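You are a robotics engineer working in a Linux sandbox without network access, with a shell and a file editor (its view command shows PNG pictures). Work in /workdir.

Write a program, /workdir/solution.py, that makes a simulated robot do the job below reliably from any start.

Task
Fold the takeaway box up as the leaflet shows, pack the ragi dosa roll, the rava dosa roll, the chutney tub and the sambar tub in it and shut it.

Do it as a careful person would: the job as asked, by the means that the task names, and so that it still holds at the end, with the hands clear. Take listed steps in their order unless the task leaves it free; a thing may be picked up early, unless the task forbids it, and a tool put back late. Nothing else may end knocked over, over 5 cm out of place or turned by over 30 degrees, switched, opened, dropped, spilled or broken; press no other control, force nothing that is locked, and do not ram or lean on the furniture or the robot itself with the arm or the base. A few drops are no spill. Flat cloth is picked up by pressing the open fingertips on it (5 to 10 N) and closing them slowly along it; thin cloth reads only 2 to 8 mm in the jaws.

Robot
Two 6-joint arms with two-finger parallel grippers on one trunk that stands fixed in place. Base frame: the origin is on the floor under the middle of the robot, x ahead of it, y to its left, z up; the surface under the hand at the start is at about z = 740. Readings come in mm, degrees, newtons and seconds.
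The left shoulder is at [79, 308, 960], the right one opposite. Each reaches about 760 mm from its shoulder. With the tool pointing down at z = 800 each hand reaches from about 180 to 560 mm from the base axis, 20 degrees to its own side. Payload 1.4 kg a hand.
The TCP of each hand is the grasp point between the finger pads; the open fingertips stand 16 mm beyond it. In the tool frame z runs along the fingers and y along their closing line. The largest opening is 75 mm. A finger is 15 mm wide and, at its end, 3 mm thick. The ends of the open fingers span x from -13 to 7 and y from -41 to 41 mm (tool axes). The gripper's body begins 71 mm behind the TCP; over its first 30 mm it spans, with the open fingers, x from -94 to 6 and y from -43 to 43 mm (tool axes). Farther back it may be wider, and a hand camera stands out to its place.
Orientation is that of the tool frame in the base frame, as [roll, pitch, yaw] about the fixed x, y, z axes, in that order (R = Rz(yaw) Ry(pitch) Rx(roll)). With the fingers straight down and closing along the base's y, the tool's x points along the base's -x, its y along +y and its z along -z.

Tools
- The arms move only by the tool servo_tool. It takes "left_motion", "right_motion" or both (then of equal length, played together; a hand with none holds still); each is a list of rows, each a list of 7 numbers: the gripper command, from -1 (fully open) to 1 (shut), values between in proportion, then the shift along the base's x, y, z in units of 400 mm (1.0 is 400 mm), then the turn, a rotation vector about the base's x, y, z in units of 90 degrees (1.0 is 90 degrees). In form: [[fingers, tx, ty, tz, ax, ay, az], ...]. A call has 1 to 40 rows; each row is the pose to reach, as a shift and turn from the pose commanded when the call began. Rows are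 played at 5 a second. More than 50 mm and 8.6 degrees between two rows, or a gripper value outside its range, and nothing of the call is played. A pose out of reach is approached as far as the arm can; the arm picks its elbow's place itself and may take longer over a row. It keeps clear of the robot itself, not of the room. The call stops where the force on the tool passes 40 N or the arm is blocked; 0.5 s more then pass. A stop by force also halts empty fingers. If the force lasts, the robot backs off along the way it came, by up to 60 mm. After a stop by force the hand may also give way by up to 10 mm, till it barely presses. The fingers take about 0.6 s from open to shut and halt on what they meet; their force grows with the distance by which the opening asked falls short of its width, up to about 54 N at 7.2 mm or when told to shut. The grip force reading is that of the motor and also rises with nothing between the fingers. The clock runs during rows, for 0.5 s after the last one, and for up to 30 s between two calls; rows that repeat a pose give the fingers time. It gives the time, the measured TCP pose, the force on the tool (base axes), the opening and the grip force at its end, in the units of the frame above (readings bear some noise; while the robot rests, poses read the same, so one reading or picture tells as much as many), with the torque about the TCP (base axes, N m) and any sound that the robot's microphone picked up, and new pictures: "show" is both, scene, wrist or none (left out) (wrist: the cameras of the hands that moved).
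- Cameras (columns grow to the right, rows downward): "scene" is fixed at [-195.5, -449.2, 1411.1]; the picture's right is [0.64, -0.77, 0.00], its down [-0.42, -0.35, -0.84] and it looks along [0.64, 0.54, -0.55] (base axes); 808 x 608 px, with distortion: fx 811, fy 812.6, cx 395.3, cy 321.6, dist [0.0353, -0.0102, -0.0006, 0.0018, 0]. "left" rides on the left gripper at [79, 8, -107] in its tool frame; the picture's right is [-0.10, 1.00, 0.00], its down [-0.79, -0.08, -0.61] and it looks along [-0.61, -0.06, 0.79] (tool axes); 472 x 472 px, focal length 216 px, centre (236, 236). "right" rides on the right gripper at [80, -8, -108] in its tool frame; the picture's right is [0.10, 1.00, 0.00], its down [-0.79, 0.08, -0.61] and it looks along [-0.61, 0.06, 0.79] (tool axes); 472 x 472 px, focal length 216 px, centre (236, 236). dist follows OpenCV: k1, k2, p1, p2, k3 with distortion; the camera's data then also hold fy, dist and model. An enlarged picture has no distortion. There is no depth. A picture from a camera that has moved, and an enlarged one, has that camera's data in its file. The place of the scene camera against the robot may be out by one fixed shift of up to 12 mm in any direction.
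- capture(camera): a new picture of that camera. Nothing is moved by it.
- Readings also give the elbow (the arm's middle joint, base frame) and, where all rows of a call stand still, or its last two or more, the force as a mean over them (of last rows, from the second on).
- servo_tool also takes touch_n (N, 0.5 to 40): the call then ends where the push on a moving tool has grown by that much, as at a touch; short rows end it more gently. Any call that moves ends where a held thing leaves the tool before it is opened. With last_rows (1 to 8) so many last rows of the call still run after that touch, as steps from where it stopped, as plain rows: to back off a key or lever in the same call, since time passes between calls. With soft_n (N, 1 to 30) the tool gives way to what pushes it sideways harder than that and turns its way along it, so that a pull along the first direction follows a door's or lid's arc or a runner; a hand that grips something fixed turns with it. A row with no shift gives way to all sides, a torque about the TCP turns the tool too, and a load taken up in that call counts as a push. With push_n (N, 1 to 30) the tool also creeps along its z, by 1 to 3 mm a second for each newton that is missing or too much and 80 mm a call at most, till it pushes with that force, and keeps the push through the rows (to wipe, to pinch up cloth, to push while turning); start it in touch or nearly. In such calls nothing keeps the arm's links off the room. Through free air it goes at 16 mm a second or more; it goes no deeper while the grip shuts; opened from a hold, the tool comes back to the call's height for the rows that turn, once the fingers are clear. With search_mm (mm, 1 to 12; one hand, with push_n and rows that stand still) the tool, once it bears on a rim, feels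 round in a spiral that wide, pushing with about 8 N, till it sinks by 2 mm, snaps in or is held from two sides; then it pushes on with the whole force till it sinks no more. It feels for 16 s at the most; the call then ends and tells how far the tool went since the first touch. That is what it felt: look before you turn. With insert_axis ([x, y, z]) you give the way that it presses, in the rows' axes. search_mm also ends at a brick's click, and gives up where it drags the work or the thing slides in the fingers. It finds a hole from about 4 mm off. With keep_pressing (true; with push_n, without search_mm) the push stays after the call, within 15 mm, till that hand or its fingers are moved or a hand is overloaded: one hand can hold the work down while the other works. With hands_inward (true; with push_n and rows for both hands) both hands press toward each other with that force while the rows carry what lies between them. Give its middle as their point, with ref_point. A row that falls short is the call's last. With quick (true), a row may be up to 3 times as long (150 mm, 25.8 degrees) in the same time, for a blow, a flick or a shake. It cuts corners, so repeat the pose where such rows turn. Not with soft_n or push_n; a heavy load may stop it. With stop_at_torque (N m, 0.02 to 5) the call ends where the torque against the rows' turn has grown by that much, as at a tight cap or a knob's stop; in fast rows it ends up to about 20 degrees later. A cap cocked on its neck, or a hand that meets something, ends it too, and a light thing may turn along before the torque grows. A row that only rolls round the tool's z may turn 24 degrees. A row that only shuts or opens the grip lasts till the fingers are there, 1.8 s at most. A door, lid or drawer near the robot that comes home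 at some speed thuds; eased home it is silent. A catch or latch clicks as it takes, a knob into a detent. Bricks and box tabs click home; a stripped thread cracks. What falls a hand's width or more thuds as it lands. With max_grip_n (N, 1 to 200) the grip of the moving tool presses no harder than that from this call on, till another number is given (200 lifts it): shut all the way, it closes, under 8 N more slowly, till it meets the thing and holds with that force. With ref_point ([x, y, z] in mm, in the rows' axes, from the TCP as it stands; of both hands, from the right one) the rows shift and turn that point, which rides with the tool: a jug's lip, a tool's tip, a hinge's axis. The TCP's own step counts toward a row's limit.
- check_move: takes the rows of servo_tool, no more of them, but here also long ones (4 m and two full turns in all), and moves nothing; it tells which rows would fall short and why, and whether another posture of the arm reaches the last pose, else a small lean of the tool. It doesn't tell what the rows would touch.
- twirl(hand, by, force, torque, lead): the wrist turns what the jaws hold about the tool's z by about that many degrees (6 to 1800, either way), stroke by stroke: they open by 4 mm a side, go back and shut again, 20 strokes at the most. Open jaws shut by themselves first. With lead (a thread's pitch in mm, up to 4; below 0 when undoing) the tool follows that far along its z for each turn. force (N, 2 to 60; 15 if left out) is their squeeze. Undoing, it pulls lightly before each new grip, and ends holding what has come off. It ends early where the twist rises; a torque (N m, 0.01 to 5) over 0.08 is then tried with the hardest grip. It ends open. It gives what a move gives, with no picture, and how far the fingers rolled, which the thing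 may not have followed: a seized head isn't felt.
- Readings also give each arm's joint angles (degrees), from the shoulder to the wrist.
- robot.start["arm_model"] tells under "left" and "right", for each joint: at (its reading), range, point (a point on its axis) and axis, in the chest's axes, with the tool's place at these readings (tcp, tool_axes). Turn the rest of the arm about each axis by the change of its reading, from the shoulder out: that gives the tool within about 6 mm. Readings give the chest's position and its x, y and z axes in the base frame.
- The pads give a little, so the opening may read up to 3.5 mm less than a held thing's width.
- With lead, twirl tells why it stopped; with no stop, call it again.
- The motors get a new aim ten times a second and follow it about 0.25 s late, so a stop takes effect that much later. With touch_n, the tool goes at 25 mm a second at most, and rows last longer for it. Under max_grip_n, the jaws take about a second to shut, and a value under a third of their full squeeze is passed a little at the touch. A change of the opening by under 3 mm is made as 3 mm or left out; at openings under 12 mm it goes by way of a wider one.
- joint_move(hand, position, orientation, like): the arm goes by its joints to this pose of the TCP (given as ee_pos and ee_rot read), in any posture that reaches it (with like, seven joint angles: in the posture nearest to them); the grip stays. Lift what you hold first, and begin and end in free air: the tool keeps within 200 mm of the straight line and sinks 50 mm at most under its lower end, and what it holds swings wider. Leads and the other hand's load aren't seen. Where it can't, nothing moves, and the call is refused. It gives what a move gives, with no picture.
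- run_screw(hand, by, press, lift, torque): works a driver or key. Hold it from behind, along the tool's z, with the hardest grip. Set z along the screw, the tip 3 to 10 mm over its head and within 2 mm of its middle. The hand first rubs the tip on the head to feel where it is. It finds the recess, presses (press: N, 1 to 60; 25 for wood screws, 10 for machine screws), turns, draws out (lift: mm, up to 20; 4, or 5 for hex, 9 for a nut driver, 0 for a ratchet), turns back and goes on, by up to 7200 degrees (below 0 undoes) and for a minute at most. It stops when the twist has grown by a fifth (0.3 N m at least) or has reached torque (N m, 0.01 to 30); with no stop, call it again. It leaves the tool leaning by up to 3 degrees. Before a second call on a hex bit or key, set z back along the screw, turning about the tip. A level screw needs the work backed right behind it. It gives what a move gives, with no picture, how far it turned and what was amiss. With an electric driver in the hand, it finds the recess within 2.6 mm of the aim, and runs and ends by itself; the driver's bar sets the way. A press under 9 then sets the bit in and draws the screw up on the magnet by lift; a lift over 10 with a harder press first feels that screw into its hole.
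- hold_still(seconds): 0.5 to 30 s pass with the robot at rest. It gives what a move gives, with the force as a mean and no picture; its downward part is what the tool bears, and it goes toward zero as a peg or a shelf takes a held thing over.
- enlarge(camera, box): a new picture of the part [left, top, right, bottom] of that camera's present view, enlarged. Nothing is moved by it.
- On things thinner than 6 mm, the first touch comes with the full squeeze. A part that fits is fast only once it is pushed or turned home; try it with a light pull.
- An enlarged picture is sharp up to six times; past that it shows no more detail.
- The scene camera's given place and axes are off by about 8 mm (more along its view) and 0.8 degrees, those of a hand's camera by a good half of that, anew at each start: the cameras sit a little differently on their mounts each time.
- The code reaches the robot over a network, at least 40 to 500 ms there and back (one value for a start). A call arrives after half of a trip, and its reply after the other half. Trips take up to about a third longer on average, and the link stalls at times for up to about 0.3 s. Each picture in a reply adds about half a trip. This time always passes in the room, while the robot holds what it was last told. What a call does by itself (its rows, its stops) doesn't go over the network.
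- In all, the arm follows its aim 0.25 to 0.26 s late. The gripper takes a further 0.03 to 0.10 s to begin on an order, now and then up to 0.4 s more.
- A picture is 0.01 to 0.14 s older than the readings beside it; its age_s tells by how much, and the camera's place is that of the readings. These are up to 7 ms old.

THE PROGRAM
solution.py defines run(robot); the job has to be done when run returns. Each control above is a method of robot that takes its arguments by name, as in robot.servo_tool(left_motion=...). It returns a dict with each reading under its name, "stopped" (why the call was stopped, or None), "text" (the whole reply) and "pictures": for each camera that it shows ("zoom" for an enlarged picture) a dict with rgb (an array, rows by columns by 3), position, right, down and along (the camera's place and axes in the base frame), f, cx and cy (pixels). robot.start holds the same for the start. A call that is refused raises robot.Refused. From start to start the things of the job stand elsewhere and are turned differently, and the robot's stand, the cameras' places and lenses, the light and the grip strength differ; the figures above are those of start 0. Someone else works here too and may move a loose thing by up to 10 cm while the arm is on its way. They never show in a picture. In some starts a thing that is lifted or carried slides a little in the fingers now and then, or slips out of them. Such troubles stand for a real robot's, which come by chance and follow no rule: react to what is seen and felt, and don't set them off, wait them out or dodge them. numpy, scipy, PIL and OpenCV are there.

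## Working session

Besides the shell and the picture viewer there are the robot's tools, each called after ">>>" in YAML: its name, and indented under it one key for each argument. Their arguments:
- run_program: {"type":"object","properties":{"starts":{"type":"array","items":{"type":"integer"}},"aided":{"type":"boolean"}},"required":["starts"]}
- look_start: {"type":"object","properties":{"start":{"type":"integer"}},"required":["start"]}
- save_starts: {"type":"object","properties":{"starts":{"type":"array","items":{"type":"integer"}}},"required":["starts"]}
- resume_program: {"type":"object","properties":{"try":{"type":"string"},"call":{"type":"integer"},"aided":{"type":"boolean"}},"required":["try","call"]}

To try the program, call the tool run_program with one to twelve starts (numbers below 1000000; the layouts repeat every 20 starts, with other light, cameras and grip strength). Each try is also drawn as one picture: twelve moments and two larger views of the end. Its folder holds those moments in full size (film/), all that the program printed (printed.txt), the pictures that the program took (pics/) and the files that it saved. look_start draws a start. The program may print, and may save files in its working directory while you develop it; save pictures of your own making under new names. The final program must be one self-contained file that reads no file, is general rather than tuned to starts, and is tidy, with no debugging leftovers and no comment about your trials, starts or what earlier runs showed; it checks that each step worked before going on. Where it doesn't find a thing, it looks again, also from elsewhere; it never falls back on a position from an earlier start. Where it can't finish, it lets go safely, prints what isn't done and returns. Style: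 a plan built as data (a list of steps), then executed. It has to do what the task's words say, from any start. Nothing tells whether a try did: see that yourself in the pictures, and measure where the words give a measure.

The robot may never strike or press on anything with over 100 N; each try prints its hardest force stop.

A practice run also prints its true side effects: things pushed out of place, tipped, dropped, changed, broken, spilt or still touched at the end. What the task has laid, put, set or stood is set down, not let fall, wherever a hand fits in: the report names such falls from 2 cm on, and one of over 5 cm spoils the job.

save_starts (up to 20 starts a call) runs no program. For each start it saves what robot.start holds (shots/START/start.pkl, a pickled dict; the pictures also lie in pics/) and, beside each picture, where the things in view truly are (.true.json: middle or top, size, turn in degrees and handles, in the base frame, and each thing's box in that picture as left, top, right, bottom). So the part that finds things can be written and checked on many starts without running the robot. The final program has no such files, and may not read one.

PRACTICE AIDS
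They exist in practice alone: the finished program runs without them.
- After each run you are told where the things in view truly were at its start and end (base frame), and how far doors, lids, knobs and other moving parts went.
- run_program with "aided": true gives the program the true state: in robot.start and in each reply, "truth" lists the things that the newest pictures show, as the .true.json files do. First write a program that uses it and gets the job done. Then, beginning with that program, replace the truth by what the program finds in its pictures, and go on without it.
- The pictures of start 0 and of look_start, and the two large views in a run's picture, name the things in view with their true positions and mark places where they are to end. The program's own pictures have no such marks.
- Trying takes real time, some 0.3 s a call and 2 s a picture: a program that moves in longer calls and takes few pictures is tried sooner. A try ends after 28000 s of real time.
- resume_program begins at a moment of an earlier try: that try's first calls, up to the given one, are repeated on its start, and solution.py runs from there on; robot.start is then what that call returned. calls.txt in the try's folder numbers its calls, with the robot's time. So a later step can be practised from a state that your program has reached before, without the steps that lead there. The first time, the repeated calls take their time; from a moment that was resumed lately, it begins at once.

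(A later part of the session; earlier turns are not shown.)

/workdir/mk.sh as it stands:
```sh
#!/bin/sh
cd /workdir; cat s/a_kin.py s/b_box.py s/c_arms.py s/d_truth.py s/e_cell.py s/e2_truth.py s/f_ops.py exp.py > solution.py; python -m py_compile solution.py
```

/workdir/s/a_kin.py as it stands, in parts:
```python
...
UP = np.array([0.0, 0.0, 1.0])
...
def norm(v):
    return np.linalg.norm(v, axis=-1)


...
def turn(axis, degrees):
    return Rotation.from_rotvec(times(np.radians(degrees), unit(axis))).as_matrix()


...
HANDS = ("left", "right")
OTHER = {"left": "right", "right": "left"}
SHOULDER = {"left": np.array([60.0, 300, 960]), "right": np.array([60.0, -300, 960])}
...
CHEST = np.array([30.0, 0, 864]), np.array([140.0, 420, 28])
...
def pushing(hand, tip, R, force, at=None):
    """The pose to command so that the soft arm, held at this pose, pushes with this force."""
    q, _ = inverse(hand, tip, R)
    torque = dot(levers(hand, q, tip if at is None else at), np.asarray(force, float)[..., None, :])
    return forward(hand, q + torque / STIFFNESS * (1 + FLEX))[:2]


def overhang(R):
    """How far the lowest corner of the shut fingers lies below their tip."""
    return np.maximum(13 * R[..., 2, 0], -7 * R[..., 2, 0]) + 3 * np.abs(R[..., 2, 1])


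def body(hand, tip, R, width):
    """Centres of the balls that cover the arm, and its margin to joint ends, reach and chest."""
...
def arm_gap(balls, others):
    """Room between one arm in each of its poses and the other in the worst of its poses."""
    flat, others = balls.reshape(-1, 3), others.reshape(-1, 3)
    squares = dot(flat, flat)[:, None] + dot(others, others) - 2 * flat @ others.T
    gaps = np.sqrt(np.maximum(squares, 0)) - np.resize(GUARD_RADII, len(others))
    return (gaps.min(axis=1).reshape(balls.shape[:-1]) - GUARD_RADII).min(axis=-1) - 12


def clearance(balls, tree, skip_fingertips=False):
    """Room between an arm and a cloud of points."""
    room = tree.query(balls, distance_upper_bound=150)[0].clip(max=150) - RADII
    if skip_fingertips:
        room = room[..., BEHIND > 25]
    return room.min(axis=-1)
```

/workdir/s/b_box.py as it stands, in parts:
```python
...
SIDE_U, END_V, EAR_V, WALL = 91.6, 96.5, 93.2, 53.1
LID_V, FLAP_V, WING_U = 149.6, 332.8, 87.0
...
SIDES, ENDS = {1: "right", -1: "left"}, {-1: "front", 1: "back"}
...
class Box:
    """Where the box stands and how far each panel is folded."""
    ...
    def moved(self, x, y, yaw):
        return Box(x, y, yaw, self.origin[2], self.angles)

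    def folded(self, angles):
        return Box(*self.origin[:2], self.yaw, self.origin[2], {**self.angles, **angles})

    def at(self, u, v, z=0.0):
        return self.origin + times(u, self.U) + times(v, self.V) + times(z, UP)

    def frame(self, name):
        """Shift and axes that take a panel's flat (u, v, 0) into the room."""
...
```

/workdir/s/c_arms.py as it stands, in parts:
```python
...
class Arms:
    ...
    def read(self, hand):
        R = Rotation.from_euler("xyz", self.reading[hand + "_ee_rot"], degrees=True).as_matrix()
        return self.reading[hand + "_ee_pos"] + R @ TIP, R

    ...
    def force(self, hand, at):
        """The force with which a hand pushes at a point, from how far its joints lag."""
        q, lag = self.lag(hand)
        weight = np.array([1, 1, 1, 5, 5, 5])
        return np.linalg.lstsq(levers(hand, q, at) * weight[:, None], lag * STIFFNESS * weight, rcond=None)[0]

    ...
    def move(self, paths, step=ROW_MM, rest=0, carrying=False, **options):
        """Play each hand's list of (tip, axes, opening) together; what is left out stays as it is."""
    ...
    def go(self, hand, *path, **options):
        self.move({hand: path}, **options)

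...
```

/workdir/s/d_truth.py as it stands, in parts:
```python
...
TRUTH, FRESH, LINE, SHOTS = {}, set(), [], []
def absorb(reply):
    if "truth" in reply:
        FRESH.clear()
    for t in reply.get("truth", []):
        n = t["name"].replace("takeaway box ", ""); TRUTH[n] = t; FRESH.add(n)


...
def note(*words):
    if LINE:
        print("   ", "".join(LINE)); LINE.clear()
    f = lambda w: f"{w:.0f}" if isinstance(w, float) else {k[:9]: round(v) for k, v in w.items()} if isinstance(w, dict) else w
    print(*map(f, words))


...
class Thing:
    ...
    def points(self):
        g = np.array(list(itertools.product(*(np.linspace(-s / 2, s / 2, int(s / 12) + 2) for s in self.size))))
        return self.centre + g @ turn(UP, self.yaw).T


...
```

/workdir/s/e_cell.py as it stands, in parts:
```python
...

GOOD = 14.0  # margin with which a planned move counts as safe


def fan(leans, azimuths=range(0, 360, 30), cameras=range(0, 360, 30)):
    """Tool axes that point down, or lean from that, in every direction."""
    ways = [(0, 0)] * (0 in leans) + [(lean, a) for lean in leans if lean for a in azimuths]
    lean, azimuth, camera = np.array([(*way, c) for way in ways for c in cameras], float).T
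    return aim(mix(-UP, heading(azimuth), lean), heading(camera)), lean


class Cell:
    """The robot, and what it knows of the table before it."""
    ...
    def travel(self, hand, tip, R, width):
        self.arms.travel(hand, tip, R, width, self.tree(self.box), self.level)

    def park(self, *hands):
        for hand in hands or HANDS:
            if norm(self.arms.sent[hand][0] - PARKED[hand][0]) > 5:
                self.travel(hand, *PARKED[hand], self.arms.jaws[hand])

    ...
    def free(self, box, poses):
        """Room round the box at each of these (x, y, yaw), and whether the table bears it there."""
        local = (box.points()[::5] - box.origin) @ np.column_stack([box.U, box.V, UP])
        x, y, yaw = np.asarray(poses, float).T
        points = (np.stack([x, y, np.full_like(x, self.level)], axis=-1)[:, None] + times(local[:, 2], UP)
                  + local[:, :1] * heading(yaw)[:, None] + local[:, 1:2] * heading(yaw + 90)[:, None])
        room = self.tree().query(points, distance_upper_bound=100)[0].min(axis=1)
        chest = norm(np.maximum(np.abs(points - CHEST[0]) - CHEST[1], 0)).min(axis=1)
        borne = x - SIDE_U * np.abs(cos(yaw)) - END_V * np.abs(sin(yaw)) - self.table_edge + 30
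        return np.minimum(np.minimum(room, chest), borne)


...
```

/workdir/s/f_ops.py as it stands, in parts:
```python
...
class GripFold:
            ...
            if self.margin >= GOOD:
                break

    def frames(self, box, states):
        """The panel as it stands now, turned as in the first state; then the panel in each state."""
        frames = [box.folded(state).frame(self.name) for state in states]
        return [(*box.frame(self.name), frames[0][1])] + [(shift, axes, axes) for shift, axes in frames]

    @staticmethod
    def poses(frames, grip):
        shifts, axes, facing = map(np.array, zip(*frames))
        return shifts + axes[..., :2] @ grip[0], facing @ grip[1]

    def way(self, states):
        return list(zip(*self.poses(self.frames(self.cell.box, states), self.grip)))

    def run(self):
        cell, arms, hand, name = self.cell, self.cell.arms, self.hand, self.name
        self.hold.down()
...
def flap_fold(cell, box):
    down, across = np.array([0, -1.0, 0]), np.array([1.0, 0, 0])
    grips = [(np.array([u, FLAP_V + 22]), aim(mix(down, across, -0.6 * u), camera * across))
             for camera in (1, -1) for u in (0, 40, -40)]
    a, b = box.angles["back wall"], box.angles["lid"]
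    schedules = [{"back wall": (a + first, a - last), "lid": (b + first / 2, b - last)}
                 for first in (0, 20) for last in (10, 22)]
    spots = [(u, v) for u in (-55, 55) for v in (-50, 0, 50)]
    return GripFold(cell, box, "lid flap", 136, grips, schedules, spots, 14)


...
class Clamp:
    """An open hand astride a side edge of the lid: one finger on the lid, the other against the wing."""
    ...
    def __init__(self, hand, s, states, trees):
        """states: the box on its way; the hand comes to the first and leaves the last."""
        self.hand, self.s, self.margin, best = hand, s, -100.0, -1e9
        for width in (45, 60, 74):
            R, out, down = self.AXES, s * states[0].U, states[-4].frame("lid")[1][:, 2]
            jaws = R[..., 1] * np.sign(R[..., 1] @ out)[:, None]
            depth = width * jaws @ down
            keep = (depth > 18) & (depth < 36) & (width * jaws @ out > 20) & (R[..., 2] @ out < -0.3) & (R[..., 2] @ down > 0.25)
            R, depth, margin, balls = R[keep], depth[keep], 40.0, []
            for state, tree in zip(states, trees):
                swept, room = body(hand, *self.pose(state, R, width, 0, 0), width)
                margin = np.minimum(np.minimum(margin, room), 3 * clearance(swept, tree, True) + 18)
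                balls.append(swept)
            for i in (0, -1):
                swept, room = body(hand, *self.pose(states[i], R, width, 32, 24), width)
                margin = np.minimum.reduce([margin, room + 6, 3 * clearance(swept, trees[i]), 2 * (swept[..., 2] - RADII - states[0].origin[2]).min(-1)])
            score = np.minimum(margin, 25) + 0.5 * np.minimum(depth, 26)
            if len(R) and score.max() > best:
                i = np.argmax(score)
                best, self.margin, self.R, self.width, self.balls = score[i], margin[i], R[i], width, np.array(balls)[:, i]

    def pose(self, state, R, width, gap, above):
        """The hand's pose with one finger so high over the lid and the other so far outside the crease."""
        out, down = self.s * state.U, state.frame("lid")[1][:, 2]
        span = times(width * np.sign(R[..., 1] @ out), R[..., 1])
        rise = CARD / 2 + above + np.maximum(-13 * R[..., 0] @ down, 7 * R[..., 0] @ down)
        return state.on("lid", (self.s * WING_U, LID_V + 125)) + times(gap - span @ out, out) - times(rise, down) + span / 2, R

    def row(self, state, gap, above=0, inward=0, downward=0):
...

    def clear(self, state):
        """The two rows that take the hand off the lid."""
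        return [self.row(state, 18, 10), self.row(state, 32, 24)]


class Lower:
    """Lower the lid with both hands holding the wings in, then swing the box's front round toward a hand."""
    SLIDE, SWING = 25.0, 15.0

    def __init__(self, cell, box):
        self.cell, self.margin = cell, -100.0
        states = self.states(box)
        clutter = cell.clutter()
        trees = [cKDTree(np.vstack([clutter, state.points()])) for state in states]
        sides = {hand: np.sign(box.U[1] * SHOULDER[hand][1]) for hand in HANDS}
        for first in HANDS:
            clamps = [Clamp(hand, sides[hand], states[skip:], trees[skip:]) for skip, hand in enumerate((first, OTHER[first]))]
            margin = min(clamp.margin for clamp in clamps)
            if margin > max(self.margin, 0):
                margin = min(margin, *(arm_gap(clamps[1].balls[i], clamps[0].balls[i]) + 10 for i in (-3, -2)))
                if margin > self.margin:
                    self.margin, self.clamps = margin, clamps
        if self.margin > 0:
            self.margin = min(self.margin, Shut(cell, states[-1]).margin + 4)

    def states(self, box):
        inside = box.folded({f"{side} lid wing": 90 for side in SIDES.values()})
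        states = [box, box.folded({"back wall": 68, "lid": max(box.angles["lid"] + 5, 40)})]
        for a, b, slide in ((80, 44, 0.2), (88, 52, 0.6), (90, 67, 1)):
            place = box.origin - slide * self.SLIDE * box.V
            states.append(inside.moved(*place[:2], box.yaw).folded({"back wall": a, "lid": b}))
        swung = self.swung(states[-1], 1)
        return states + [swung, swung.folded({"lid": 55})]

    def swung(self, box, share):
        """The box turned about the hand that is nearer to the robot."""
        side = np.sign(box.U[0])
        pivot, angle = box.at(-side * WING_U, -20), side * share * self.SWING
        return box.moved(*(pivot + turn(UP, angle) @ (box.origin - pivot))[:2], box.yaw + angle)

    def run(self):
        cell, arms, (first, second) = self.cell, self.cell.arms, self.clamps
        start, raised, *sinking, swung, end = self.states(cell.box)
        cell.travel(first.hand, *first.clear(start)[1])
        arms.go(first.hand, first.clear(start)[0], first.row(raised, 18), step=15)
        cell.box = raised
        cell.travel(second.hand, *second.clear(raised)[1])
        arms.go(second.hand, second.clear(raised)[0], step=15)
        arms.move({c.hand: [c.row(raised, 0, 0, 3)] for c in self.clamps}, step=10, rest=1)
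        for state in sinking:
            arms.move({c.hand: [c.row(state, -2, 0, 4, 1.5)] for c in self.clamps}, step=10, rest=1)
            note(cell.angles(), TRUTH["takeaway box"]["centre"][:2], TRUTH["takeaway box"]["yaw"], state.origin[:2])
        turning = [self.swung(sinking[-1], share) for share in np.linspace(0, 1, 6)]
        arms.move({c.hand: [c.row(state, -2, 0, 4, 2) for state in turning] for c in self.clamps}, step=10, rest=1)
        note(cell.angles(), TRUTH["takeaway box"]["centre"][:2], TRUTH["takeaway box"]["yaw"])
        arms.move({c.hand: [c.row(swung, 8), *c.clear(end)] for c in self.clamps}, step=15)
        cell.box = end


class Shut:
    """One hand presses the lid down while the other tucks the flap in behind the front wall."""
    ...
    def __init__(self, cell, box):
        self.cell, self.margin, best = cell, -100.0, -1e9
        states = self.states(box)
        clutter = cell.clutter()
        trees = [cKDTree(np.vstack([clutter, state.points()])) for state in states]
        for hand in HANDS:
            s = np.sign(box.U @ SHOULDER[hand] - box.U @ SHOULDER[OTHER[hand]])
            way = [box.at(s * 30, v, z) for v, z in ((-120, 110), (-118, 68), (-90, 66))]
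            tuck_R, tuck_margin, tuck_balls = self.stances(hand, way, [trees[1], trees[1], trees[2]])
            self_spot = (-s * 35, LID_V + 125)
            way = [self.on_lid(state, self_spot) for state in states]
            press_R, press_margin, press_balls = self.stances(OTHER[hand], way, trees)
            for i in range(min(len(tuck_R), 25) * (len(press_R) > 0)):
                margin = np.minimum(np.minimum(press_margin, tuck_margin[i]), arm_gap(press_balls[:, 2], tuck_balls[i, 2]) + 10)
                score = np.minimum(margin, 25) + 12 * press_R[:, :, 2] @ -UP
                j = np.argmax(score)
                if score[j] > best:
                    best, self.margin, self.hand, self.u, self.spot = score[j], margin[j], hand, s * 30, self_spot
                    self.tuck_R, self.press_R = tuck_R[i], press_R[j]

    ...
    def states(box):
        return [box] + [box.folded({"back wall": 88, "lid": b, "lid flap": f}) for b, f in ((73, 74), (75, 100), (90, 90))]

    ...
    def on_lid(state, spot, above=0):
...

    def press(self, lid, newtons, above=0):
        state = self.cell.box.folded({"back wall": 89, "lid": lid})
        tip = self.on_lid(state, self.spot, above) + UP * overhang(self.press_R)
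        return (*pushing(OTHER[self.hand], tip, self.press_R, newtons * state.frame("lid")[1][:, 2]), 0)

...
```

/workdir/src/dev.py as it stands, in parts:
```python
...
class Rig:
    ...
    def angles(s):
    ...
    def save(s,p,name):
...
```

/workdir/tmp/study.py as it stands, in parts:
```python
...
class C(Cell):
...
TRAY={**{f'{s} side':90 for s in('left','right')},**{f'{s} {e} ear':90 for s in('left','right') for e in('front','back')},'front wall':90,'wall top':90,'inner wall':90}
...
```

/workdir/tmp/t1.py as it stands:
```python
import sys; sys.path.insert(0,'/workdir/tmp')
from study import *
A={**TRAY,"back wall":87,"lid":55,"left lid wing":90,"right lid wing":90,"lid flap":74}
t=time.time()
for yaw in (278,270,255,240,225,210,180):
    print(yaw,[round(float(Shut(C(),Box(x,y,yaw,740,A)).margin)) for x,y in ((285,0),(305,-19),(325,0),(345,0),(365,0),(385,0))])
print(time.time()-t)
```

```bash
cd /workdir; python3 - <<'E'
s=open('s/f_ops.py').read()
s=s.replace('''            way = [box.at(s * 30, v, z) for v, z in ((-120, 110), (-118, 68), (-90, 66))]
''','''            way = [box.at(s * 22, v, z) for v, z in ((-122, 110), (-120, 76), (-90, 64))]
''').replace("self_spot = (-s * 35, LID_V + 125)","self_spot = (s * 8, LID_V + 85)").replace("margin[j], hand, s * 30, self_spot","margin[j], hand, s * 22, self_spot")
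s=s.replace("((73, 74), (75, 100), (90, 90))","((71, 70), (76, 100), (90, 90))")
i=s.index("    def press(self, lid, newtons, above=0):")
s=s[:i]+'''    def press(self, lid, newtons, above=0, against=0):
        state = self.cell.box.folded({"back wall": 89, "lid": lid})
        tip = self.on_lid(state, self.spot, above) + UP * overhang(self.press_R)
        return (*pushing(OTHER[self.hand], tip, self.press_R, newtons * state.frame("lid")[1][:, 2] - against * state.V), 0)

    def tuck(self, v, z, newtons=0):
        box = self.cell.box
        return (*pushing(self.hand, box.at(self.u, v, z + overhang(self.tuck_R)), self.tuck_R, newtons * box.V), 0)

    def run(self):
        cell, arms, tucker, presser = self.cell, self.cell.arms, self.hand, OTHER[self.hand]
        note("shut", self.margin, tucker, self.tuck_R[:, 2].round(2).tolist(), self.press_R[:, 2].round(2).tolist())

        def tell(tag):
            note(tag, cell.angles(), TRUTH["takeaway box"]["centre"][:2], *[((arms.pose(h)[0] - cell.box.origin) @ np.c_[cell.box.U, cell.box.V, UP]) for h in (tucker, presser)],
                 arms.force(tucker, arms.pose(tucker)[0]) @ cell.box.V, arms.force(presser, arms.pose(presser)[0]), arms.sounds)

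        start, V = min(cell.box.angles["lid"], 66), cell.box.V
        cell.travel(presser, *self.press(start, 0, 45))
        arms.go(presser, self.press(start, 0, 5), self.press(71, 5), step=12, rest=1)
        cell.box = cell.box.folded({"lid": 71})
        tell("lid")
        cell.travel(tucker, *self.tuck(-122, 110))
        arms.go(tucker, self.tuck(-120, 76), self.tuck(-104, 76), step=12)
        anchor, push = arms.pose(presser)[0] @ V, 3
        for lid, v, z in ((71, -92, 76), (71, -80, 76), (71, -78, 76), (74, -80, 70), (77, -82, 63), (82, -84, 61)):
            drift = np.clip(arms.pose(presser)[0] @ V - anchor, 0, 20)
            arms.move({tucker: [self.tuck(v + drift, z, push)], presser: [self.press(lid, 6.5, 0, 0.8 * push)]}, step=8, rest=1)
            push = np.clip(arms.force(tucker, arms.pose(tucker)[0]) @ V, 2, 8)
            tell("in")
        arms.move({tucker: [self.tuck(-110, 68), self.tuck(-122, 110)], presser: [self.press(84, 7)]}, step=15)
        tell("off")
        for lid, newtons in ((88, 8), (90, 14)):
            arms.go(presser, self.press(lid, newtons), step=6, rest=2)
            tell("home")
        arms.go(presser, self.press(90, 0), self.press(90, 0, 20), self.press(90, 0, 70), step=12)
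        cell.box = cell.box.folded({"back wall": 90, "lid": 90, "lid flap": 90})
        tell("free")
'''
open('s/f_ops.py','w').write(s)
E
cat > exp.py <<'E'
@guarded
def run(robot):
    cell=Cell(robot); arms=cell.arms; absorb(robot.start)
    cell.box=Box(294,-14,-113,740,{"left side":90,"right side":90,"front wall":90,"wall top":90,"inner wall":90,"back wall":86,"lid":66,
       "left lid wing":90,"right lid wing":90,"lid flap":74,**{f'{s} {e} ear':88 for s in('left','right') for e in('front','back')}})
    w=Shut(cell,cell.box); note(w.margin); w.run()
    cell.park()
    cell.survey()
    Image.fromarray(robot.enlarge(camera="scene",box=[300,230,620,470])["pictures"]["zoom"]["rgb"]).save("z.png")
E
./mk.sh; python3 tmp/t1.py; grep -n capture runs/065_start5/calls.txt | tail -4
```

```text
278 [-100, -100, -1, 7, 16, 27]
270 [-100, -100, 0, 6, 15, 22]
255 [-100, 2, 4, 13, 21, 29]
240 [-2, 12, 19, 29, 28, 41]
225 [26, 27, 40, 45, 25, 27]
210 [32, 46, 29, 31, 33, 35]
180 [27, 48, 30, 32, 34, 36]
10.279587268829346
580:580 1304.7 s capture
583:583 1310.8 s capture
599:599 1350.9 s capture
602:602 1357.3 s capture
```

>>> resume_program:
  try: "065_start5"
  call: 584
  aided: true

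```text
start 5: the program ran to its end; ended at 1369 s after 25 calls; force stops 0; side effects: none; picture: runs/066_start5/film.png
truly, at the start (base frame, mm): takeaway box middle [407.0, 28.0, 741.0], turned 161.0 degrees; ragi dosa roll middle [550.0, -489.0, 756.0], turned -71.0 degrees; takeaway box inside top [406.0, 26.0, 743.0], turned 161.0 degrees; rava dosa roll middle [568.0, -547.0, 756.0], turned -74.0 degrees; chutney tub middle [325.0, 354.0, 754.0], turned 168.0 degrees; sambar tub middle [636.0, 238.0, 754.0], turned 30.0 degrees; takeaway box lid middle [328.0, -200.0, 741.0], turned to 0.0 degrees (shut 90.0, open 0.0); takeaway box lid flap middle [290.0, -308.0, 741.0], turned to 0.0 degrees (shut 90.0, open 0.0); takeaway box left lid wing middle [428.0, -239.0, 741.0], turned to 0.0 degrees (shut 90.0, open 0.0); takeaway box right lid wing middle [224.0, -168.0, 741.0], turned to 0.0 degrees (shut 90.0, open 0.0); takeaway box back wall middle [366.0, -89.0, 741.0], turned to -0.0 degrees (shut 90.0, open 0.0); takeaway box left back ear middle [478.0, -127.0, 742.0], turned to 0.0 degrees (shut 90.0, open 0.0); takeaway box right back ear middle [255.0, -50.0, 742.0], turned to 0.0 degrees (shut 90.0, open 0.0); takeaway box right front ear middle [335.0, 182.0, 741.0], turned to 0.0 degrees (shut 90.0, open 0.0); takeaway box left side middle [518.0, -11.0, 741.0], turned to -0.0 degrees (shut 90.0, open 0.0); takeaway box right side middle [295.0, 66.0, 741.0], turned to -0.0 degrees (shut 90.0, open 0.0)
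truly, at the end (base frame, mm): takeaway box middle [304.0, -15.0, 741.0], turned -117.0 degrees; takeaway box right lid wing middle [265.0, -93.0, 777.0], turned to 88.5 degrees (shut 90.0, open 0.0); takeaway box right side middle [263.0, -96.0, 768.0], turned to 91.2 degrees (shut 90.0, open 0.0); steel dosa platter middle [559.0, -518.0, 744.0], turned -73.0 degrees; takeaway box left lid wing middle [343.0, 63.0, 777.0], turned to 88.4 degrees (shut 90.0, open 0.0); takeaway box left side middle [345.0, 66.0, 768.0], turned to 91.0 degrees (shut 90.0, open 0.0); takeaway box back wall middle [390.0, -58.0, 768.0], turned to 90.3 degrees (shut 90.0, open 0.0); takeaway box lid flap middle [208.0, 33.0, 793.0], turned to 26.9 degrees (shut 90.0, open 0.0); takeaway box wall top middle [220.0, 27.0, 795.0], turned to 86.3 degrees (shut 90.0, open 0.0); takeaway box lid middle [308.0, -17.0, 798.0], turned to 87.4 degrees (shut 90.0, open 0.0); takeaway box front wall middle [217.0, 28.0, 768.0], turned to 89.5 degrees (shut 90.0, open 0.0)
truly, parts that move: takeaway box lid turns from 90 (shut) to 0 (open) degrees: 0 at the start, 0 to 88.3 on the way, 87.4 at the end; takeaway box lid flap turns from 90 (shut) to 0 (open) degrees: 0 at the start, 0 to 74.4 on the way, 26.9 at the end; takeaway box left lid wing turns from 90 (shut) to 0 (open) degrees: 0 at the start, 0 to 99.2 on the way, 88.4 at the end; takeaway box right lid wing turns from 90 (shut) to 0 (open) degrees: 0 at the start, 0 to 114.1 on the way, 88.5 at the end; takeaway box back wall turns from 90 (shut) to 0 (open) degrees: -0 at the start, -0 to 90.5 on the way, 90.3 at the end; takeaway box left back ear turns from 90 (shut) to 0 (open) degrees: 0 at the start, 0 to 90 on the way, 89.8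 at the end; takeaway box right back ear turns from 90 (shut) to 0 (open) degrees: 0 at the start, 0 to 90.2 on the way, 90 at the end; takeaway box right front ear turns from 90 (shut) to 0 (open) degrees: 0 at the start, 0 to 0 on the way, 0 at the end
-5
shut -5 left [-0.64, 0.0, -0.77] [-0.11, 0.63, -0.77]
lid bw=90 lbe=90 llw=90 ls=91 l=71 lf=74 rbe=90 rlw=90 rs=91 wt=86 [294.0, -14.0] [-378.2 -165.1  157.9] [-5.2 16.1 91.7] 0 [-0.8  1.6 -4.5] []
in bw=86 fw=90 iw=93 llw=89 l=80 lf=74 rbe=90 rlw=90 rs=91 wt=86 [298.0, -17.0] [-25.4 -96.3  86.1] [-0.3 14.6 86.5] 2 [-2.6  3.2 -3.9] []
in bw=86 fw=90 iw=93 llw=89 l=81 lf=74 rbe=90 rlw=90 rs=91 wt=86 [301.0, -18.0] [-27.  -89.2  87.9] [-1.  15.5 86.3] 2 [-1.9  2.6 -3.6] []
in bw=86 fw=90 iw=93 llw=89 l=81 lf=74 rbe=90 rlw=90 rs=91 wt=86 [303.0, -19.0] [-26.9 -87.1  88.1] [-1.  15.4 86.4] 3 [-2.1  2.9 -3.7] []
in bw=87 fw=90 iw=93 llw=89 l=83 lf=70 rbe=90 rlw=90 rs=91 wt=86 [303.0, -19.0] [-25.7 -86.5  82.9] [-1.  14.2 83. ] 1 [-2.3  3.9 -4.8] []
in bw=87 fw=90 iw=93 llw=89 l=86 lf=60 rbe=90 rlw=89 rs=91 wt=86 [303.0, -19.0] [-25.5 -87.9  74.4] [-1.1 12.8 78.4] 1 [-1.6  2.5 -4.2] []
in bw=89 fw=90 iw=93 llw=88 l=86 lf=47 rbe=90 rlw=89 rs=91 wt=86 [303.0, -19.0] [-24.7 -86.7  70. ] [-0.9 10.4 73.6] 1 [-1.1  4.5 -6.9] []
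off bw=90 fw=90 iw=93 llw=88 ls=91 l=86 lf=42 rlw=88 rs=91 wt=86 [303.0, -19.0] [ -24.  -121.3  115.2] [-0.8  9.1 71.2] -1 [ 0.8  3.9 -7.7] []
home bw=90 fw=90 iw=93 llw=88 l=87 lf=27 rbe=90 rlw=88 rs=91 wt=86 [303.0, -18.0] [ -24.  -121.3  115.2] [-1.4  7.7 69.5] -1 [  0.6   6.6 -12.4] []
home bw=90 fw=90 iw=93 llw=88 l=88 lf=7 rbe=90 rlw=88 rs=91 wt=86 [303.0, -18.0] [ -23.9 -121.2  115.4] [-1.6  7.6 68.1] -1 [  0.3   7.6 -19.8] []
free bw=90 fw=90 iw=93 llw=88 ls=91 l=87 lf=27 rlw=88 rs=91 wt=86 [304.0, -15.0] [ -23.9 -121.2  115.4] [ -7.   13.2 137.2] -1 [-0.1  2.1 -1.8] []
t=1368 [304. -15.] -117 fw=90 wt=86 iw=93 bw=90 l=87 lf=27 rs=91 rlw=88 rfe=88 rbe=90 ls=91 llw=88 lfe=88 lbe=90
end
```

```bash
cd /workdir; python3 - <<'E'
s=open('s/f_ops.py').read()
i=s.index("class Lower:"); j=s.index("    @staticmethod\n    def states(box):\n        return [box] + [box.folded({\"back wall\": 88")
s=s[:i]+'''class Lower:
    """Lower the lid with both hands holding the wings in, till the wings are between the sides."""
    SLIDE = 30.0  # how far the lid draws the box along

    def __init__(self, cell, box):
        self.cell, self.margin = cell, -100.0
        states = self.states(box)
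        trees = [cell.tree(state) for state in states]
        sides = {hand: np.sign(box.U[1] * SHOULDER[hand][1]) for hand in HANDS}
        for first in HANDS:
            clamps = [Clamp(hand, sides[hand], states[skip:], trees[skip:]) for skip, hand in enumerate((first, OTHER[first]))]
            margin = min(clamp.margin for clamp in clamps)
            if margin > max(self.margin, 0):
                margin = min(margin, arm_gap(clamps[1].balls[-2], clamps[0].balls[-2]) + 10)
                if margin > self.margin:
                    self.margin, self.clamps = margin, clamps

    def states(self, box):
        inside = box.folded({f"{side} lid wing": 90 for side in SIDES.values()})
        return [box, box.folded({"back wall": 68, "lid": max(box.angles["lid"] + 5, 40)})] + [
            inside.moved(*(box.origin - slide * self.SLIDE * box.V)[:2], box.yaw).folded({"back wall": a, "lid": b})
            for a, b, slide in ((80, 44, 0.3), (88, 52, 0.7), (90, 67, 1), (88, 58, 1))]

    def run(self):
        cell, arms, (first, second) = self.cell, self.cell.arms, self.clamps
        start, raised, *sinking, end = self.states(cell.box)
        cell.travel(first.hand, *first.clear(start)[1])
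        arms.go(first.hand, first.clear(start)[0], first.row(raised, 18), step=15)
        cell.box = raised
        cell.travel(second.hand, *second.clear(raised)[1])
        arms.go(second.hand, second.clear(raised)[0], step=15)
        arms.move({c.hand: [c.row(raised, 0, 0, 3)] for c in self.clamps}, step=10, rest=1)
        for state in sinking:
            arms.move({c.hand: [c.row(state, -2, 0, 4, 1.5)] for c in self.clamps}, step=10, rest=1)
            note(cell.angles(), TRUTH["takeaway box"]["centre"][:2], TRUTH["takeaway box"]["yaw"], state.origin[:2])
        arms.move({c.hand: [c.row(sinking[-1], 8), *c.clear(end)] for c in self.clamps}, step=15)
        cell.box = end


def stances(hand, way, trees):
    """The tool axes with which shut fingers can follow a way, best first, with their margins and balls."""
    R, lean = fan((15, 28, 40, 52), range(0, 360, 20), range(0, 360, 30))
    balls, margin = body(hand, np.array(way)[None], R[:, None], 0)
    margin = margin.min(axis=1) + 4
    keep = margin >= min(4, margin.max())
    R, lean, balls, margin = R[keep], lean[keep], balls[keep], margin[keep]
    for i, tree in enumerate(trees):
        margin = np.minimum(margin, 3 * clearance(balls[:, i], tree, True) + 14)
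    aside = balls[:, -1, -7:, 1].mean(axis=1) * np.sign(SHOULDER[hand][1])
    order = np.argsort(-np.minimum(margin, 22) - 0.05 * aside + 0.1 * lean)
    return R[order], margin[order], balls[order]


class Nudge:
    """Turn the box by pushing at the back end of its far side, so that its front faces a hand."""
    ANGLE = 24.0

    def __init__(self, cell, box):
        self.cell, self.s = cell, 1 if box.U[0] > 0 else -1
        self.hand = HANDS[int(self.s * box.U[1] < 0)]
        R, margin, _ = stances(self.hand, self.way(box), [cell.tree(state) for state in [box] * 2 + self.states(box)])
        self.R, self.margin = R[0], margin[0]

    def states(self, box):
        pivot = box.at(0, -70)
        return [box.moved(*(pivot + turn(UP, angle) @ (box.origin - pivot))[:2], box.yaw + angle)
                for angle in self.s * self.ANGLE * np.array([0, 0.5, 1])]

    def way(self, box):
        return [box.at(self.s * (SIDE_U + 28), 72, z) for z in (90, 22)] + [
            state.at(self.s * (SIDE_U + 8), 72, 22) for state in self.states(box)]

    def run(self):
        cell, arms, box = self.cell, self.cell.arms, self.cell.box
        above, beside, *pushes = self.way(box)
        cell.travel(self.hand, above, self.R, 0)
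        arms.go(self.hand, (beside,), *(pushing(self.hand, tip, self.R, -2 * self.s * box.U) for tip in pushes), step=12, rest=1)
        cell.box = self.states(box)[-1]
        arms.go(self.hand, *((tip, self.R) for tip in self.way(cell.box)[1::-1]), step=20)


class Shut:
    """One hand presses the lid down while the other tucks the flap in behind the front wall."""

    def __init__(self, cell, box):
        self.cell, self.margin, best = cell, -100.0, -1e9
        states = self.states(box)
        trees = [cell.tree(state) for state in states]
        self.hand = HANDS[int(box.V[1] > 0)]
        s = np.sign(box.U[0])
        for u in (0, 25 * s, 50 * s):
            way, spot = [box.at(u, v, z) for v, z in ((-122, 110), (-120, 76), (-90, 64))], (0.6 * u, LID_V + 85)
            tuck_R, tuck_margin, tuck_balls = stances(self.hand, way, [trees[1], trees[1], trees[2]])
            press_R, press_margin, press_balls = stances(OTHER[self.hand], [self.on_lid(state, spot) for state in states], trees)
            for i in range(min(len(tuck_R), 12)):
                margin = np.minimum(np.minimum(press_margin, tuck_margin[i]), arm_gap(press_balls[:, 2], tuck_balls[i, 2]) + 10)
                score = np.minimum(margin, 25) - 12 * press_R[:, 2, 2] - 0.05 * abs(u)
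                j = np.argmax(score)
                if score[j] > best:
                    best, self.margin, self.u, self.spot = score[j], margin[j], u, spot
                    self.tuck_R, self.press_R = tuck_R[i], press_R[j]

'''+s[j:]
s=s.replace('states[-4].frame("lid")','states[-2].frame("lid")')
open('s/f_ops.py','w').write(s)
E
cat > exp.py <<'E'
@guarded
def run(robot):
    cell=Cell(robot); arms=cell.arms; absorb(robot.start)
    cell.box=Box(294,-14,-113,740,{"left side":90,"right side":90,"front wall":90,"wall top":90,"inner wall":90,"back wall":86,"lid":66,
       "left lid wing":90,"right lid wing":90,"lid flap":74,**{f'{s} {e} ear':88 for s in('left','right') for e in('front','back')}})
    for i in range(3):
        w=Shut(cell,cell.box); note(w.margin)
        if w.margin>GOOD+4: break
        w=Nudge(cell,cell.box); note("nudge",w.hand,w.margin); w.run(); cell.park(); cell.survey()
    w.run()
    cell.park()
    cell.survey()
    Image.fromarray(robot.enlarge(camera="scene",box=[300,230,620,470])["pictures"]["zoom"]["rgb"]).save("z.png")
E
./mk.sh; python3 tmp/t1.py; python3 - <<'E'
import sys; sys.path.insert(0,'/workdir/tmp')
from study import *
A={**TRAY,"back wall":87,"lid":60,"left lid wing":90,"right lid wing":90,"lid flap":74}
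for yaw in (285,270,255,240): print(yaw,[(n.hand[0],round(n.margin)) for n in (Nudge(C(),Box(x,0,yaw,740,A)) for x in (285,305,345,385))])
A={**TRAY,"back wall":36,"lid":30,"left lid wing":75,"right lid wing":75,"lid flap":74}
for yaw in (270,260,250,240): print(yaw,[round(Lower(C(),Box(x,0,yaw,740,A)).margin) for x in (305,325,345,365,385)])
E
```

```text
278 [-19, -8, -5, 9, 16, 24]
270 [-19, -51, -4, 2, 12, 20]
255 [-47, -3, 5, 16, 21, 27]
240 [6, 20, 24, 29, 29, 29]
225 [26, 26, 26, 32, 39, 39]
210 [31, 26, 30, 30, 30, 30]
180 [27, 31, 45, 45, 26, 26]
14.656099557876587
285 [('r', 36), ('r', 36), ('r', 36), ('r', 36)]
270 [('l', 44), ('l', 44), ('l', 44), ('l', 44)]
255 [('l', 36), ('l', 36), ('l', 36), ('l', 36)]
240 [('l', 23), ('l', 23), ('l', 23), ('l', 23)]
270 [8, 4, 4, 3, 2]
260 [12, 13, 6, 1, 2]
250 [15, 17, 19, 17, 17]
240 [20, 22, 14, 5, 5]
```

>>> resume_program:
  try: "065_start5"
  call: 584
  aided: true

```text
start 5: the program ran to its end; ended at 1390 s after 33 calls; force stops 0; side effects: dosa box roll is still touched; picture: runs/067_start5/film.png
truly, at the start (base frame, mm): takeaway box middle [407.0, 28.0, 741.0], turned 161.0 degrees; ragi dosa roll middle [550.0, -489.0, 756.0], turned -71.0 degrees; takeaway box inside top [406.0, 26.0, 743.0], turned 161.0 degrees; rava dosa roll middle [568.0, -547.0, 756.0], turned -74.0 degrees; chutney tub middle [325.0, 354.0, 754.0], turned 168.0 degrees; sambar tub middle [636.0, 238.0, 754.0], turned 30.0 degrees; takeaway box lid middle [328.0, -200.0, 741.0], turned to 0.0 degrees (shut 90.0, open 0.0); takeaway box lid flap middle [290.0, -308.0, 741.0], turned to 0.0 degrees (shut 90.0, open 0.0); takeaway box left lid wing middle [428.0, -239.0, 741.0], turned to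 0.0 degrees (shut 90.0, open 0.0); takeaway box right lid wing middle [224.0, -168.0, 741.0], turned to 0.0 degrees (shut 90.0, open 0.0); takeaway box back wall middle [366.0, -89.0, 741.0], turned to -0.0 degrees (shut 90.0, open 0.0); takeaway box left back ear middle [478.0, -127.0, 742.0], turned to 0.0 degrees (shut 90.0, open 0.0); takeaway box right back ear middle [255.0, -50.0, 742.0], turned to 0.0 degrees (shut 90.0, open 0.0); takeaway box right front ear middle [335.0, 182.0, 741.0], turned to 0.0 degrees (shut 90.0, open 0.0); takeaway box left side middle [518.0, -11.0, 741.0], turned to -0.0 degrees (shut 90.0, open 0.0); takeaway box right side middle [295.0, 66.0, 741.0], turned to -0.0 degrees (shut 90.0, open 0.0)
truly, at the end (base frame, mm): takeaway box inside top [290.0, -54.0, 743.0], turned -130.0 degrees; takeaway box right back ear middle [320.0, -160.0, 767.0], turned to 89.5 degrees (shut 90.0, open 0.0); takeaway box right lid wing middle [235.0, -123.0, 770.0], turned to 88.2 degrees (shut 90.0, open 0.0); takeaway box right side middle [230.0, -123.0, 768.0], turned to 91.1 degrees (shut 90.0, open 0.0); takeaway box back wall middle [363.0, -116.0, 768.0], turned to 87.7 degrees (shut 90.0, open 0.0); steel dosa platter middle [559.0, -518.0, 744.0], turned -73.0 degrees; takeaway box lid middle [294.0, -58.0, 791.0], turned to 94.3 degrees (shut 90.0, open 0.0); takeaway box left side middle [347.0, 17.0, 768.0], turned to 91.0 degrees (shut 90.0, open 0.0); takeaway box wall top middle [217.0, 7.0, 795.0], turned to 86.4 degrees (shut 90.0, open 0.0); takeaway box left lid wing middle [348.0, 11.0, 770.0], turned to 88.2 degrees (shut 90.0, open 0.0); takeaway box front wall middle [214.0, 9.0, 768.0], turned to 89.5 degrees (shut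 90.0, open 0.0); takeaway box inner wall middle [220.0, 5.0, 769.0], turned to 92.8 degrees (shut 90.0, open 0.0); takeaway box lid flap middle [223.0, 2.0, 766.0], turned to 85.5 degrees (shut 90.0, open 0.0)
truly, parts that move: takeaway box lid turns from 90 (shut) to 0 (open) degrees: 0 at the start, 0 to 94.3 on the way, 94.3 at the end; takeaway box lid flap turns from 90 (shut) to 0 (open) degrees: 0 at the start, 0 to 114.4 on the way, 85.5 at the end; takeaway box left lid wing turns from 90 (shut) to 0 (open) degrees: 0 at the start, 0 to 89.5 on the way, 88.2 at the end; takeaway box right lid wing turns from 90 (shut) to 0 (open) degrees: 0 at the start, 0 to 89.7 on the way, 88.2 at the end; takeaway box back wall turns from 90 (shut) to 0 (open) degrees: -0 at the start, -0 to 90.5 on the way, 87.7 at the end; takeaway box left back ear turns from 90 (shut) to 0 (open) degrees: 0 at the start, 0 to 0 on the way, 0 at the end; takeaway box right back ear turns from 90 (shut) to 0 (open) degrees: 0 at the start, 0 to 89.5 on the way, 89.5 at the end; takeaway box right front ear turns from 90 (shut) to 0 (open) degrees: 0 at the start, 0 to 0 on the way, 0 at the end
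-1
nudge left 29
t=1340 [288. -52.] -130 fw=90 wt=86 iw=93 bw=85 l=62 lf=74 rs=91 rlw=90 rfe=88 rbe=88 ls=91 llw=90 lfe=88 lbe=88
25
shut 25 left [-0.11, -0.63, -0.77] [0.04, 0.25, -0.97]
lid bw=90 fw=90 iw=93 llw=89 ls=91 l=72 lf=74 rlw=90 rs=91 wt=86 [288.0, -52.0] [-345.7 -288.8  160.4] [-28.3  16.4  86.2] -0 [-0.8 -0.6 -1.7] []
in bw=90 fw=90 iw=93 llw=89 ls=91 l=74 lf=92 rlw=90 rs=91 wt=86 [288.0, -52.0] [-54.1 -88.   85.4] [-24.8  12.4  83.4] 5 [-1.9 -1.2  1.4] []
in bw=88 fw=90 iw=93 llw=89 ls=91 l=76 lf=114 rlw=90 rs=91 wt=86 [288.0, -52.0] [-54.1 -77.4  83.9] [-23.7  11.1  83.1] 7 [-2.9 -0.4  1.8] []
in bw=86 fw=90 iw=93 llw=89 ls=91 l=78 lf=114 rlw=90 rs=91 wt=86 [288.0, -52.0] [-55.  -75.3  84.2] [-23.5   9.   84. ] 11 [-3.6  0.2  1.3] []
in bw=86 fw=90 iw=93 llw=89 ls=91 l=80 lf=113 rlw=90 rs=91 wt=86 [288.0, -53.0] [-55.2 -76.3  78.6] [-23.8   6.2  82.2] 11 [-3.7  1.7 -1.8] []
in bw=87 fw=90 iw=93 llw=89 ls=91 l=82 lf=111 rlw=89 rs=91 wt=86 [288.0, -53.0] [-55.5 -77.5  70.6] [-23.9   4.9  77.7] 10 [-3.3  1.2 -1.5] []
in bw=87 fw=90 iw=93 llw=89 ls=91 l=85 lf=107 rlw=89 rs=91 wt=86 [288.0, -53.0] [-56.3 -80.9  66.2] [-23.8   3.5  72.9] 10 [-3.1  3.1 -5.9] []
off bw=88 fw=90 iw=93 llw=88 ls=91 l=91 lf=89 rlw=88 rs=91 wt=86 [288.0, -53.0] [ -51.9 -120.2  117.6] [-21.5   8.5  63.9] 1 [ 1.  -2.4 -0.2] []
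home bw=88 fw=90 iw=93 llw=88 ls=91 l=94 lf=85 rlw=88 rs=91 wt=86 [288.0, -53.0] [ -52.  -120.1  117.7] [-21.   10.8  58. ] 1 [ 0.9 -0.7 -3.1] []
home bw=88 fw=90 iw=93 llw=88 ls=91 l=94 lf=86 rlw=88 rs=91 wt=86 [288.0, -53.0] [ -52.  -120.1  117.7] [-21.    9.   57.7] 1 [  1.    0.3 -13.1] []
free bw=88 fw=90 iw=93 llw=88 ls=91 l=94 lf=86 rlw=88 rs=91 wt=86 [288.0, -53.0] [ -52.  -120.   117.9] [-28.9  13.3 127.9] 1 [ 0.3 -1.7  3.7] []
t=1389 [288. -53.] -130 fw=90 wt=86 iw=93 bw=88 l=94 lf=86 rs=91 rlw=88 rfe=88 rbe=88 ls=91 llw=88 lfe=88 lbe=88
end
```

```bash
cd /workdir; python3 - <<'E'
from PIL import Image
im=Image.open('runs/067_start5/film.png'); a=im.crop((0,600,1280,1000)); z=Image.open('runs/067_start5/z.png'); z=z.resize((int(z.width*400/z.height),400))
o=Image.new('RGB',(1280,800)); o.paste(a,(0,0)); o.paste(z,(0,400)); o.save('tmp/m.png')
E
```

```text
(no output)
```

View /workdir/tmp/m.png

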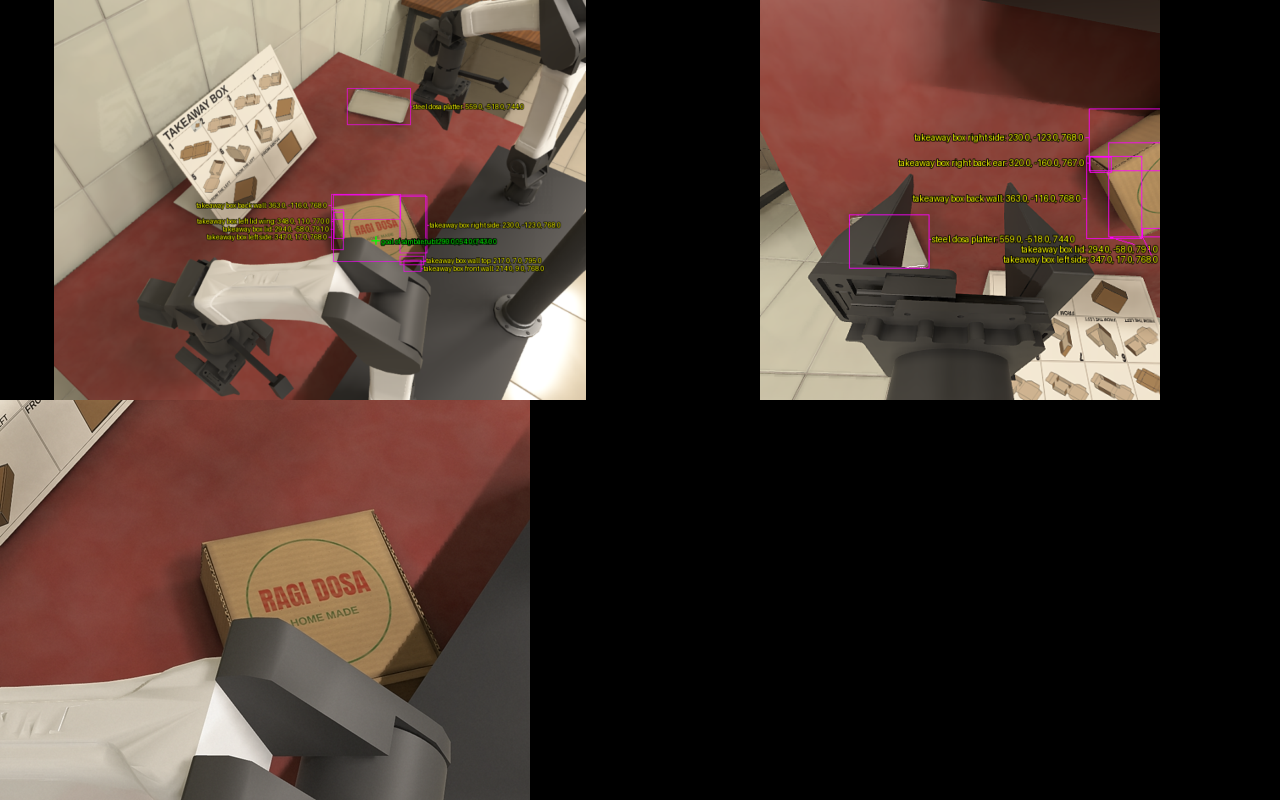

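```bash
cd /workdir; python3 - <<'E'
s=open('s/f_ops.py').read()
i=s.index("class Nudge:"); j=s.index("class Shut:")
s=s[:i]+'''class Nudge:
    """Push the box by one of its sides, so that it moves out and turns its front toward a hand."""
    GYRATION = 75.0

    def __init__(self, cell, box):
        self.cell, self.margin, far = cell, -100.0, 1 if box.U[0] > 0 else -1
        for s, v, length in ((-far, -35, 65), (-far, -20, 75), (far, 72, 45)):
            hand, states = HANDS[int(s * box.U[1] < 0)], self.states(box, s, v, length)
            R, margin, _ = stances(hand, self.way(states, s, v), [cell.tree(state) for state in [box] * 2 + states])
            if margin[0] > self.margin and self.margin < GOOD / 2:
                self.margin, self.hand, self.R, self.push = margin[0], hand, R[0], (s, v, length)

    def states(self, box, s, v, length):
        """A pushed thing turns about a point on the other side of its middle."""
        pivot = box.at(0, -self.GYRATION ** 2 / v)
        angles = s * np.degrees(length / (v + self.GYRATION ** 2 / v)) * np.array([0, 0.5, 1])
        return [box.moved(*(pivot + turn(UP, angle) @ (box.origin - pivot))[:2], box.yaw + angle) for angle in angles]

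    @staticmethod
    def way(states, s, v):
        return [states[0].at(s * (SIDE_U + 26), v, z) for z in (90, 22)] + [state.at(s * (SIDE_U + 8), v, 22) for state in states]

    def run(self):
        cell, arms, (s, v, length) = self.cell, self.cell.arms, self.push
        states = self.states(cell.box, s, v, length)
        above, beside, *pushes = self.way(states, s, v)
        cell.travel(self.hand, above, self.R, 0)
        arms.go(self.hand, (beside,), *(pushing(self.hand, tip, self.R, -2 * s * cell.box.U) for tip in pushes), step=12, rest=1)
        cell.box = states[-1]
        arms.go(self.hand, *((tip, self.R) for tip in self.way(states[-1:], s, v)[1::-1]), step=20)


'''+s[j:]
s=s.replace('''                if margin > self.margin:
                    self.margin, self.clamps = margin, clamps

    def states''','''                if margin > self.margin:
                    self.margin, self.clamps = margin, clamps
        if self.margin > 0:
            self.margin = min(self.margin, max(Shut(cell, states[-1]).margin, 0) + 6)

    def states''')
s=s.replace("self.press(71, 5)","self.press(70, 3)").replace("((71, -92, 76), (71, -80, 76), (71, -78, 76), (74, -80, 70), (77, -82, 63), (82, -84, 61))","((70, -92, 74), (70, -82, 74), (74, -83, 68), (78, -85, 62), (82, -86, 61))").replace("self.press(lid, 6.5, 0, 0.8 * push)","self.press(lid, 4, 0, 0.6 * push)").replace("@ V, 2, 8)","@ V, 2, 7)")
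s=s.replace("self.press(84, 7)","self.press(84, 3)").replace("""        for lid, newtons in ((88, 8), (90, 14)):
            arms.go(presser, self.press(lid, newtons), step=6, rest=2)
            tell("home")
""","""        arms.go(presser, self.press(90, 3), step=6, rest=2)
        tell("home")
""")
# flap schedules, pack places
s=s.replace("for first in (0, 20) for last in (10, 22)]","for first in (0, 20) for last in (4, 10)]").replace('"lid flap", 136','"lid flap", 124')
open('s/f_ops.py','w').write(s)
s=open('s/e_cell.py').read()
s=s.replace("""        chest = norm(np.maximum(np.abs(points - CHEST[0]) - CHEST[1], 0)).min(axis=1)
""","""        chest = (points[..., 0] - STAND + 60 * (local[:, 2] < 15)).min(axis=1)
""").replace("GOOD = 14.0  # margin with which a planned move counts as safe","GOOD = 14.0  # margin with which a planned move counts as safe\nSTAND = 165.0  # the robot's stand reaches out this far over the table")
open('s/e_cell.py','w').write(s)
E
./mk.sh; python3 - <<'E'
import sys; sys.path.insert(0,'/workdir/tmp')
from study import *
A={**TRAY,"back wall":87,"lid":60,"left lid wing":90,"right lid wing":90,"lid flap":74}
for yaw in (285,270,255,240): print(yaw,[(n.hand[0],round(n.margin),n.push[1],n.states(b,*n.push)[-1].origin[:2].round().tolist(),round(n.states(b,*n.push)[-1].yaw)) for b in (Box(x,0,yaw,740,A) for x in (295,325,355)) for n in [Nudge(C(),b)]])
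A={**TRAY,"back wall":42,"lid":30,"left lid wing":75,"right lid wing":75}
for yaw in (280,270,255,245):
  print(yaw,[(round(g.margin),{k:round(v) for k,v in g.states[-1].items()}.values()) if g.margin>0 else None for g in (flap_fold(C(),Box(x,0,yaw,740,A)) for x in (330,350,370,390))])
E
ls runs/05[4-9]_start5/shot*.pkl runs/06*_start5/shot*.pkl | wc -l
```

```text
285 [('l', 31, -35, [317.0, -48.0], 304), ('l', 25, -35, [347.0, -48.0], 304), ('l', 29, -35, [377.0, -48.0], 304)]
270 [('r', 42, -35, [304.0, 52.0], 251), ('r', 32, -35, [334.0, 52.0], 251), ('r', 36, -35, [364.0, 52.0], 251)]
255 [('r', 31, -35, [317.0, 48.0], 236), ('r', 25, -35, [347.0, 48.0], 236), ('r', 29, -35, [377.0, 48.0], 236)]
240 [('l', 29, 72, [280.0, -18.0], 223), ('r', 13, -20, [367.0, 56.0], 226), ('r', 15, -35, [389.0, 41.0], 221)]
280 [(25, dict_values([32, 20, 124])), (26, dict_values([32, 20, 124])), (26, dict_values([32, 20, 124])), (26, dict_values([32, 20, 124]))]
270 [(13, dict_values([32, 20, 124])), (18, dict_values([32, 20, 124])), (18, dict_values([32, 20, 124])), (18, dict_values([32, 20, 124]))]
255 [(22, dict_values([32, 20, 124])), (22, dict_values([32, 20, 124])), (22, dict_values([32, 20, 124])), (22, dict_values([32, 20, 124]))]
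245 [(26, dict_values([32, 20, 124])), (27, dict_values([32, 20, 124])), (27, dict_values([32, 20, 124])), (25, dict_values([32, 20, 124]))]
159
```

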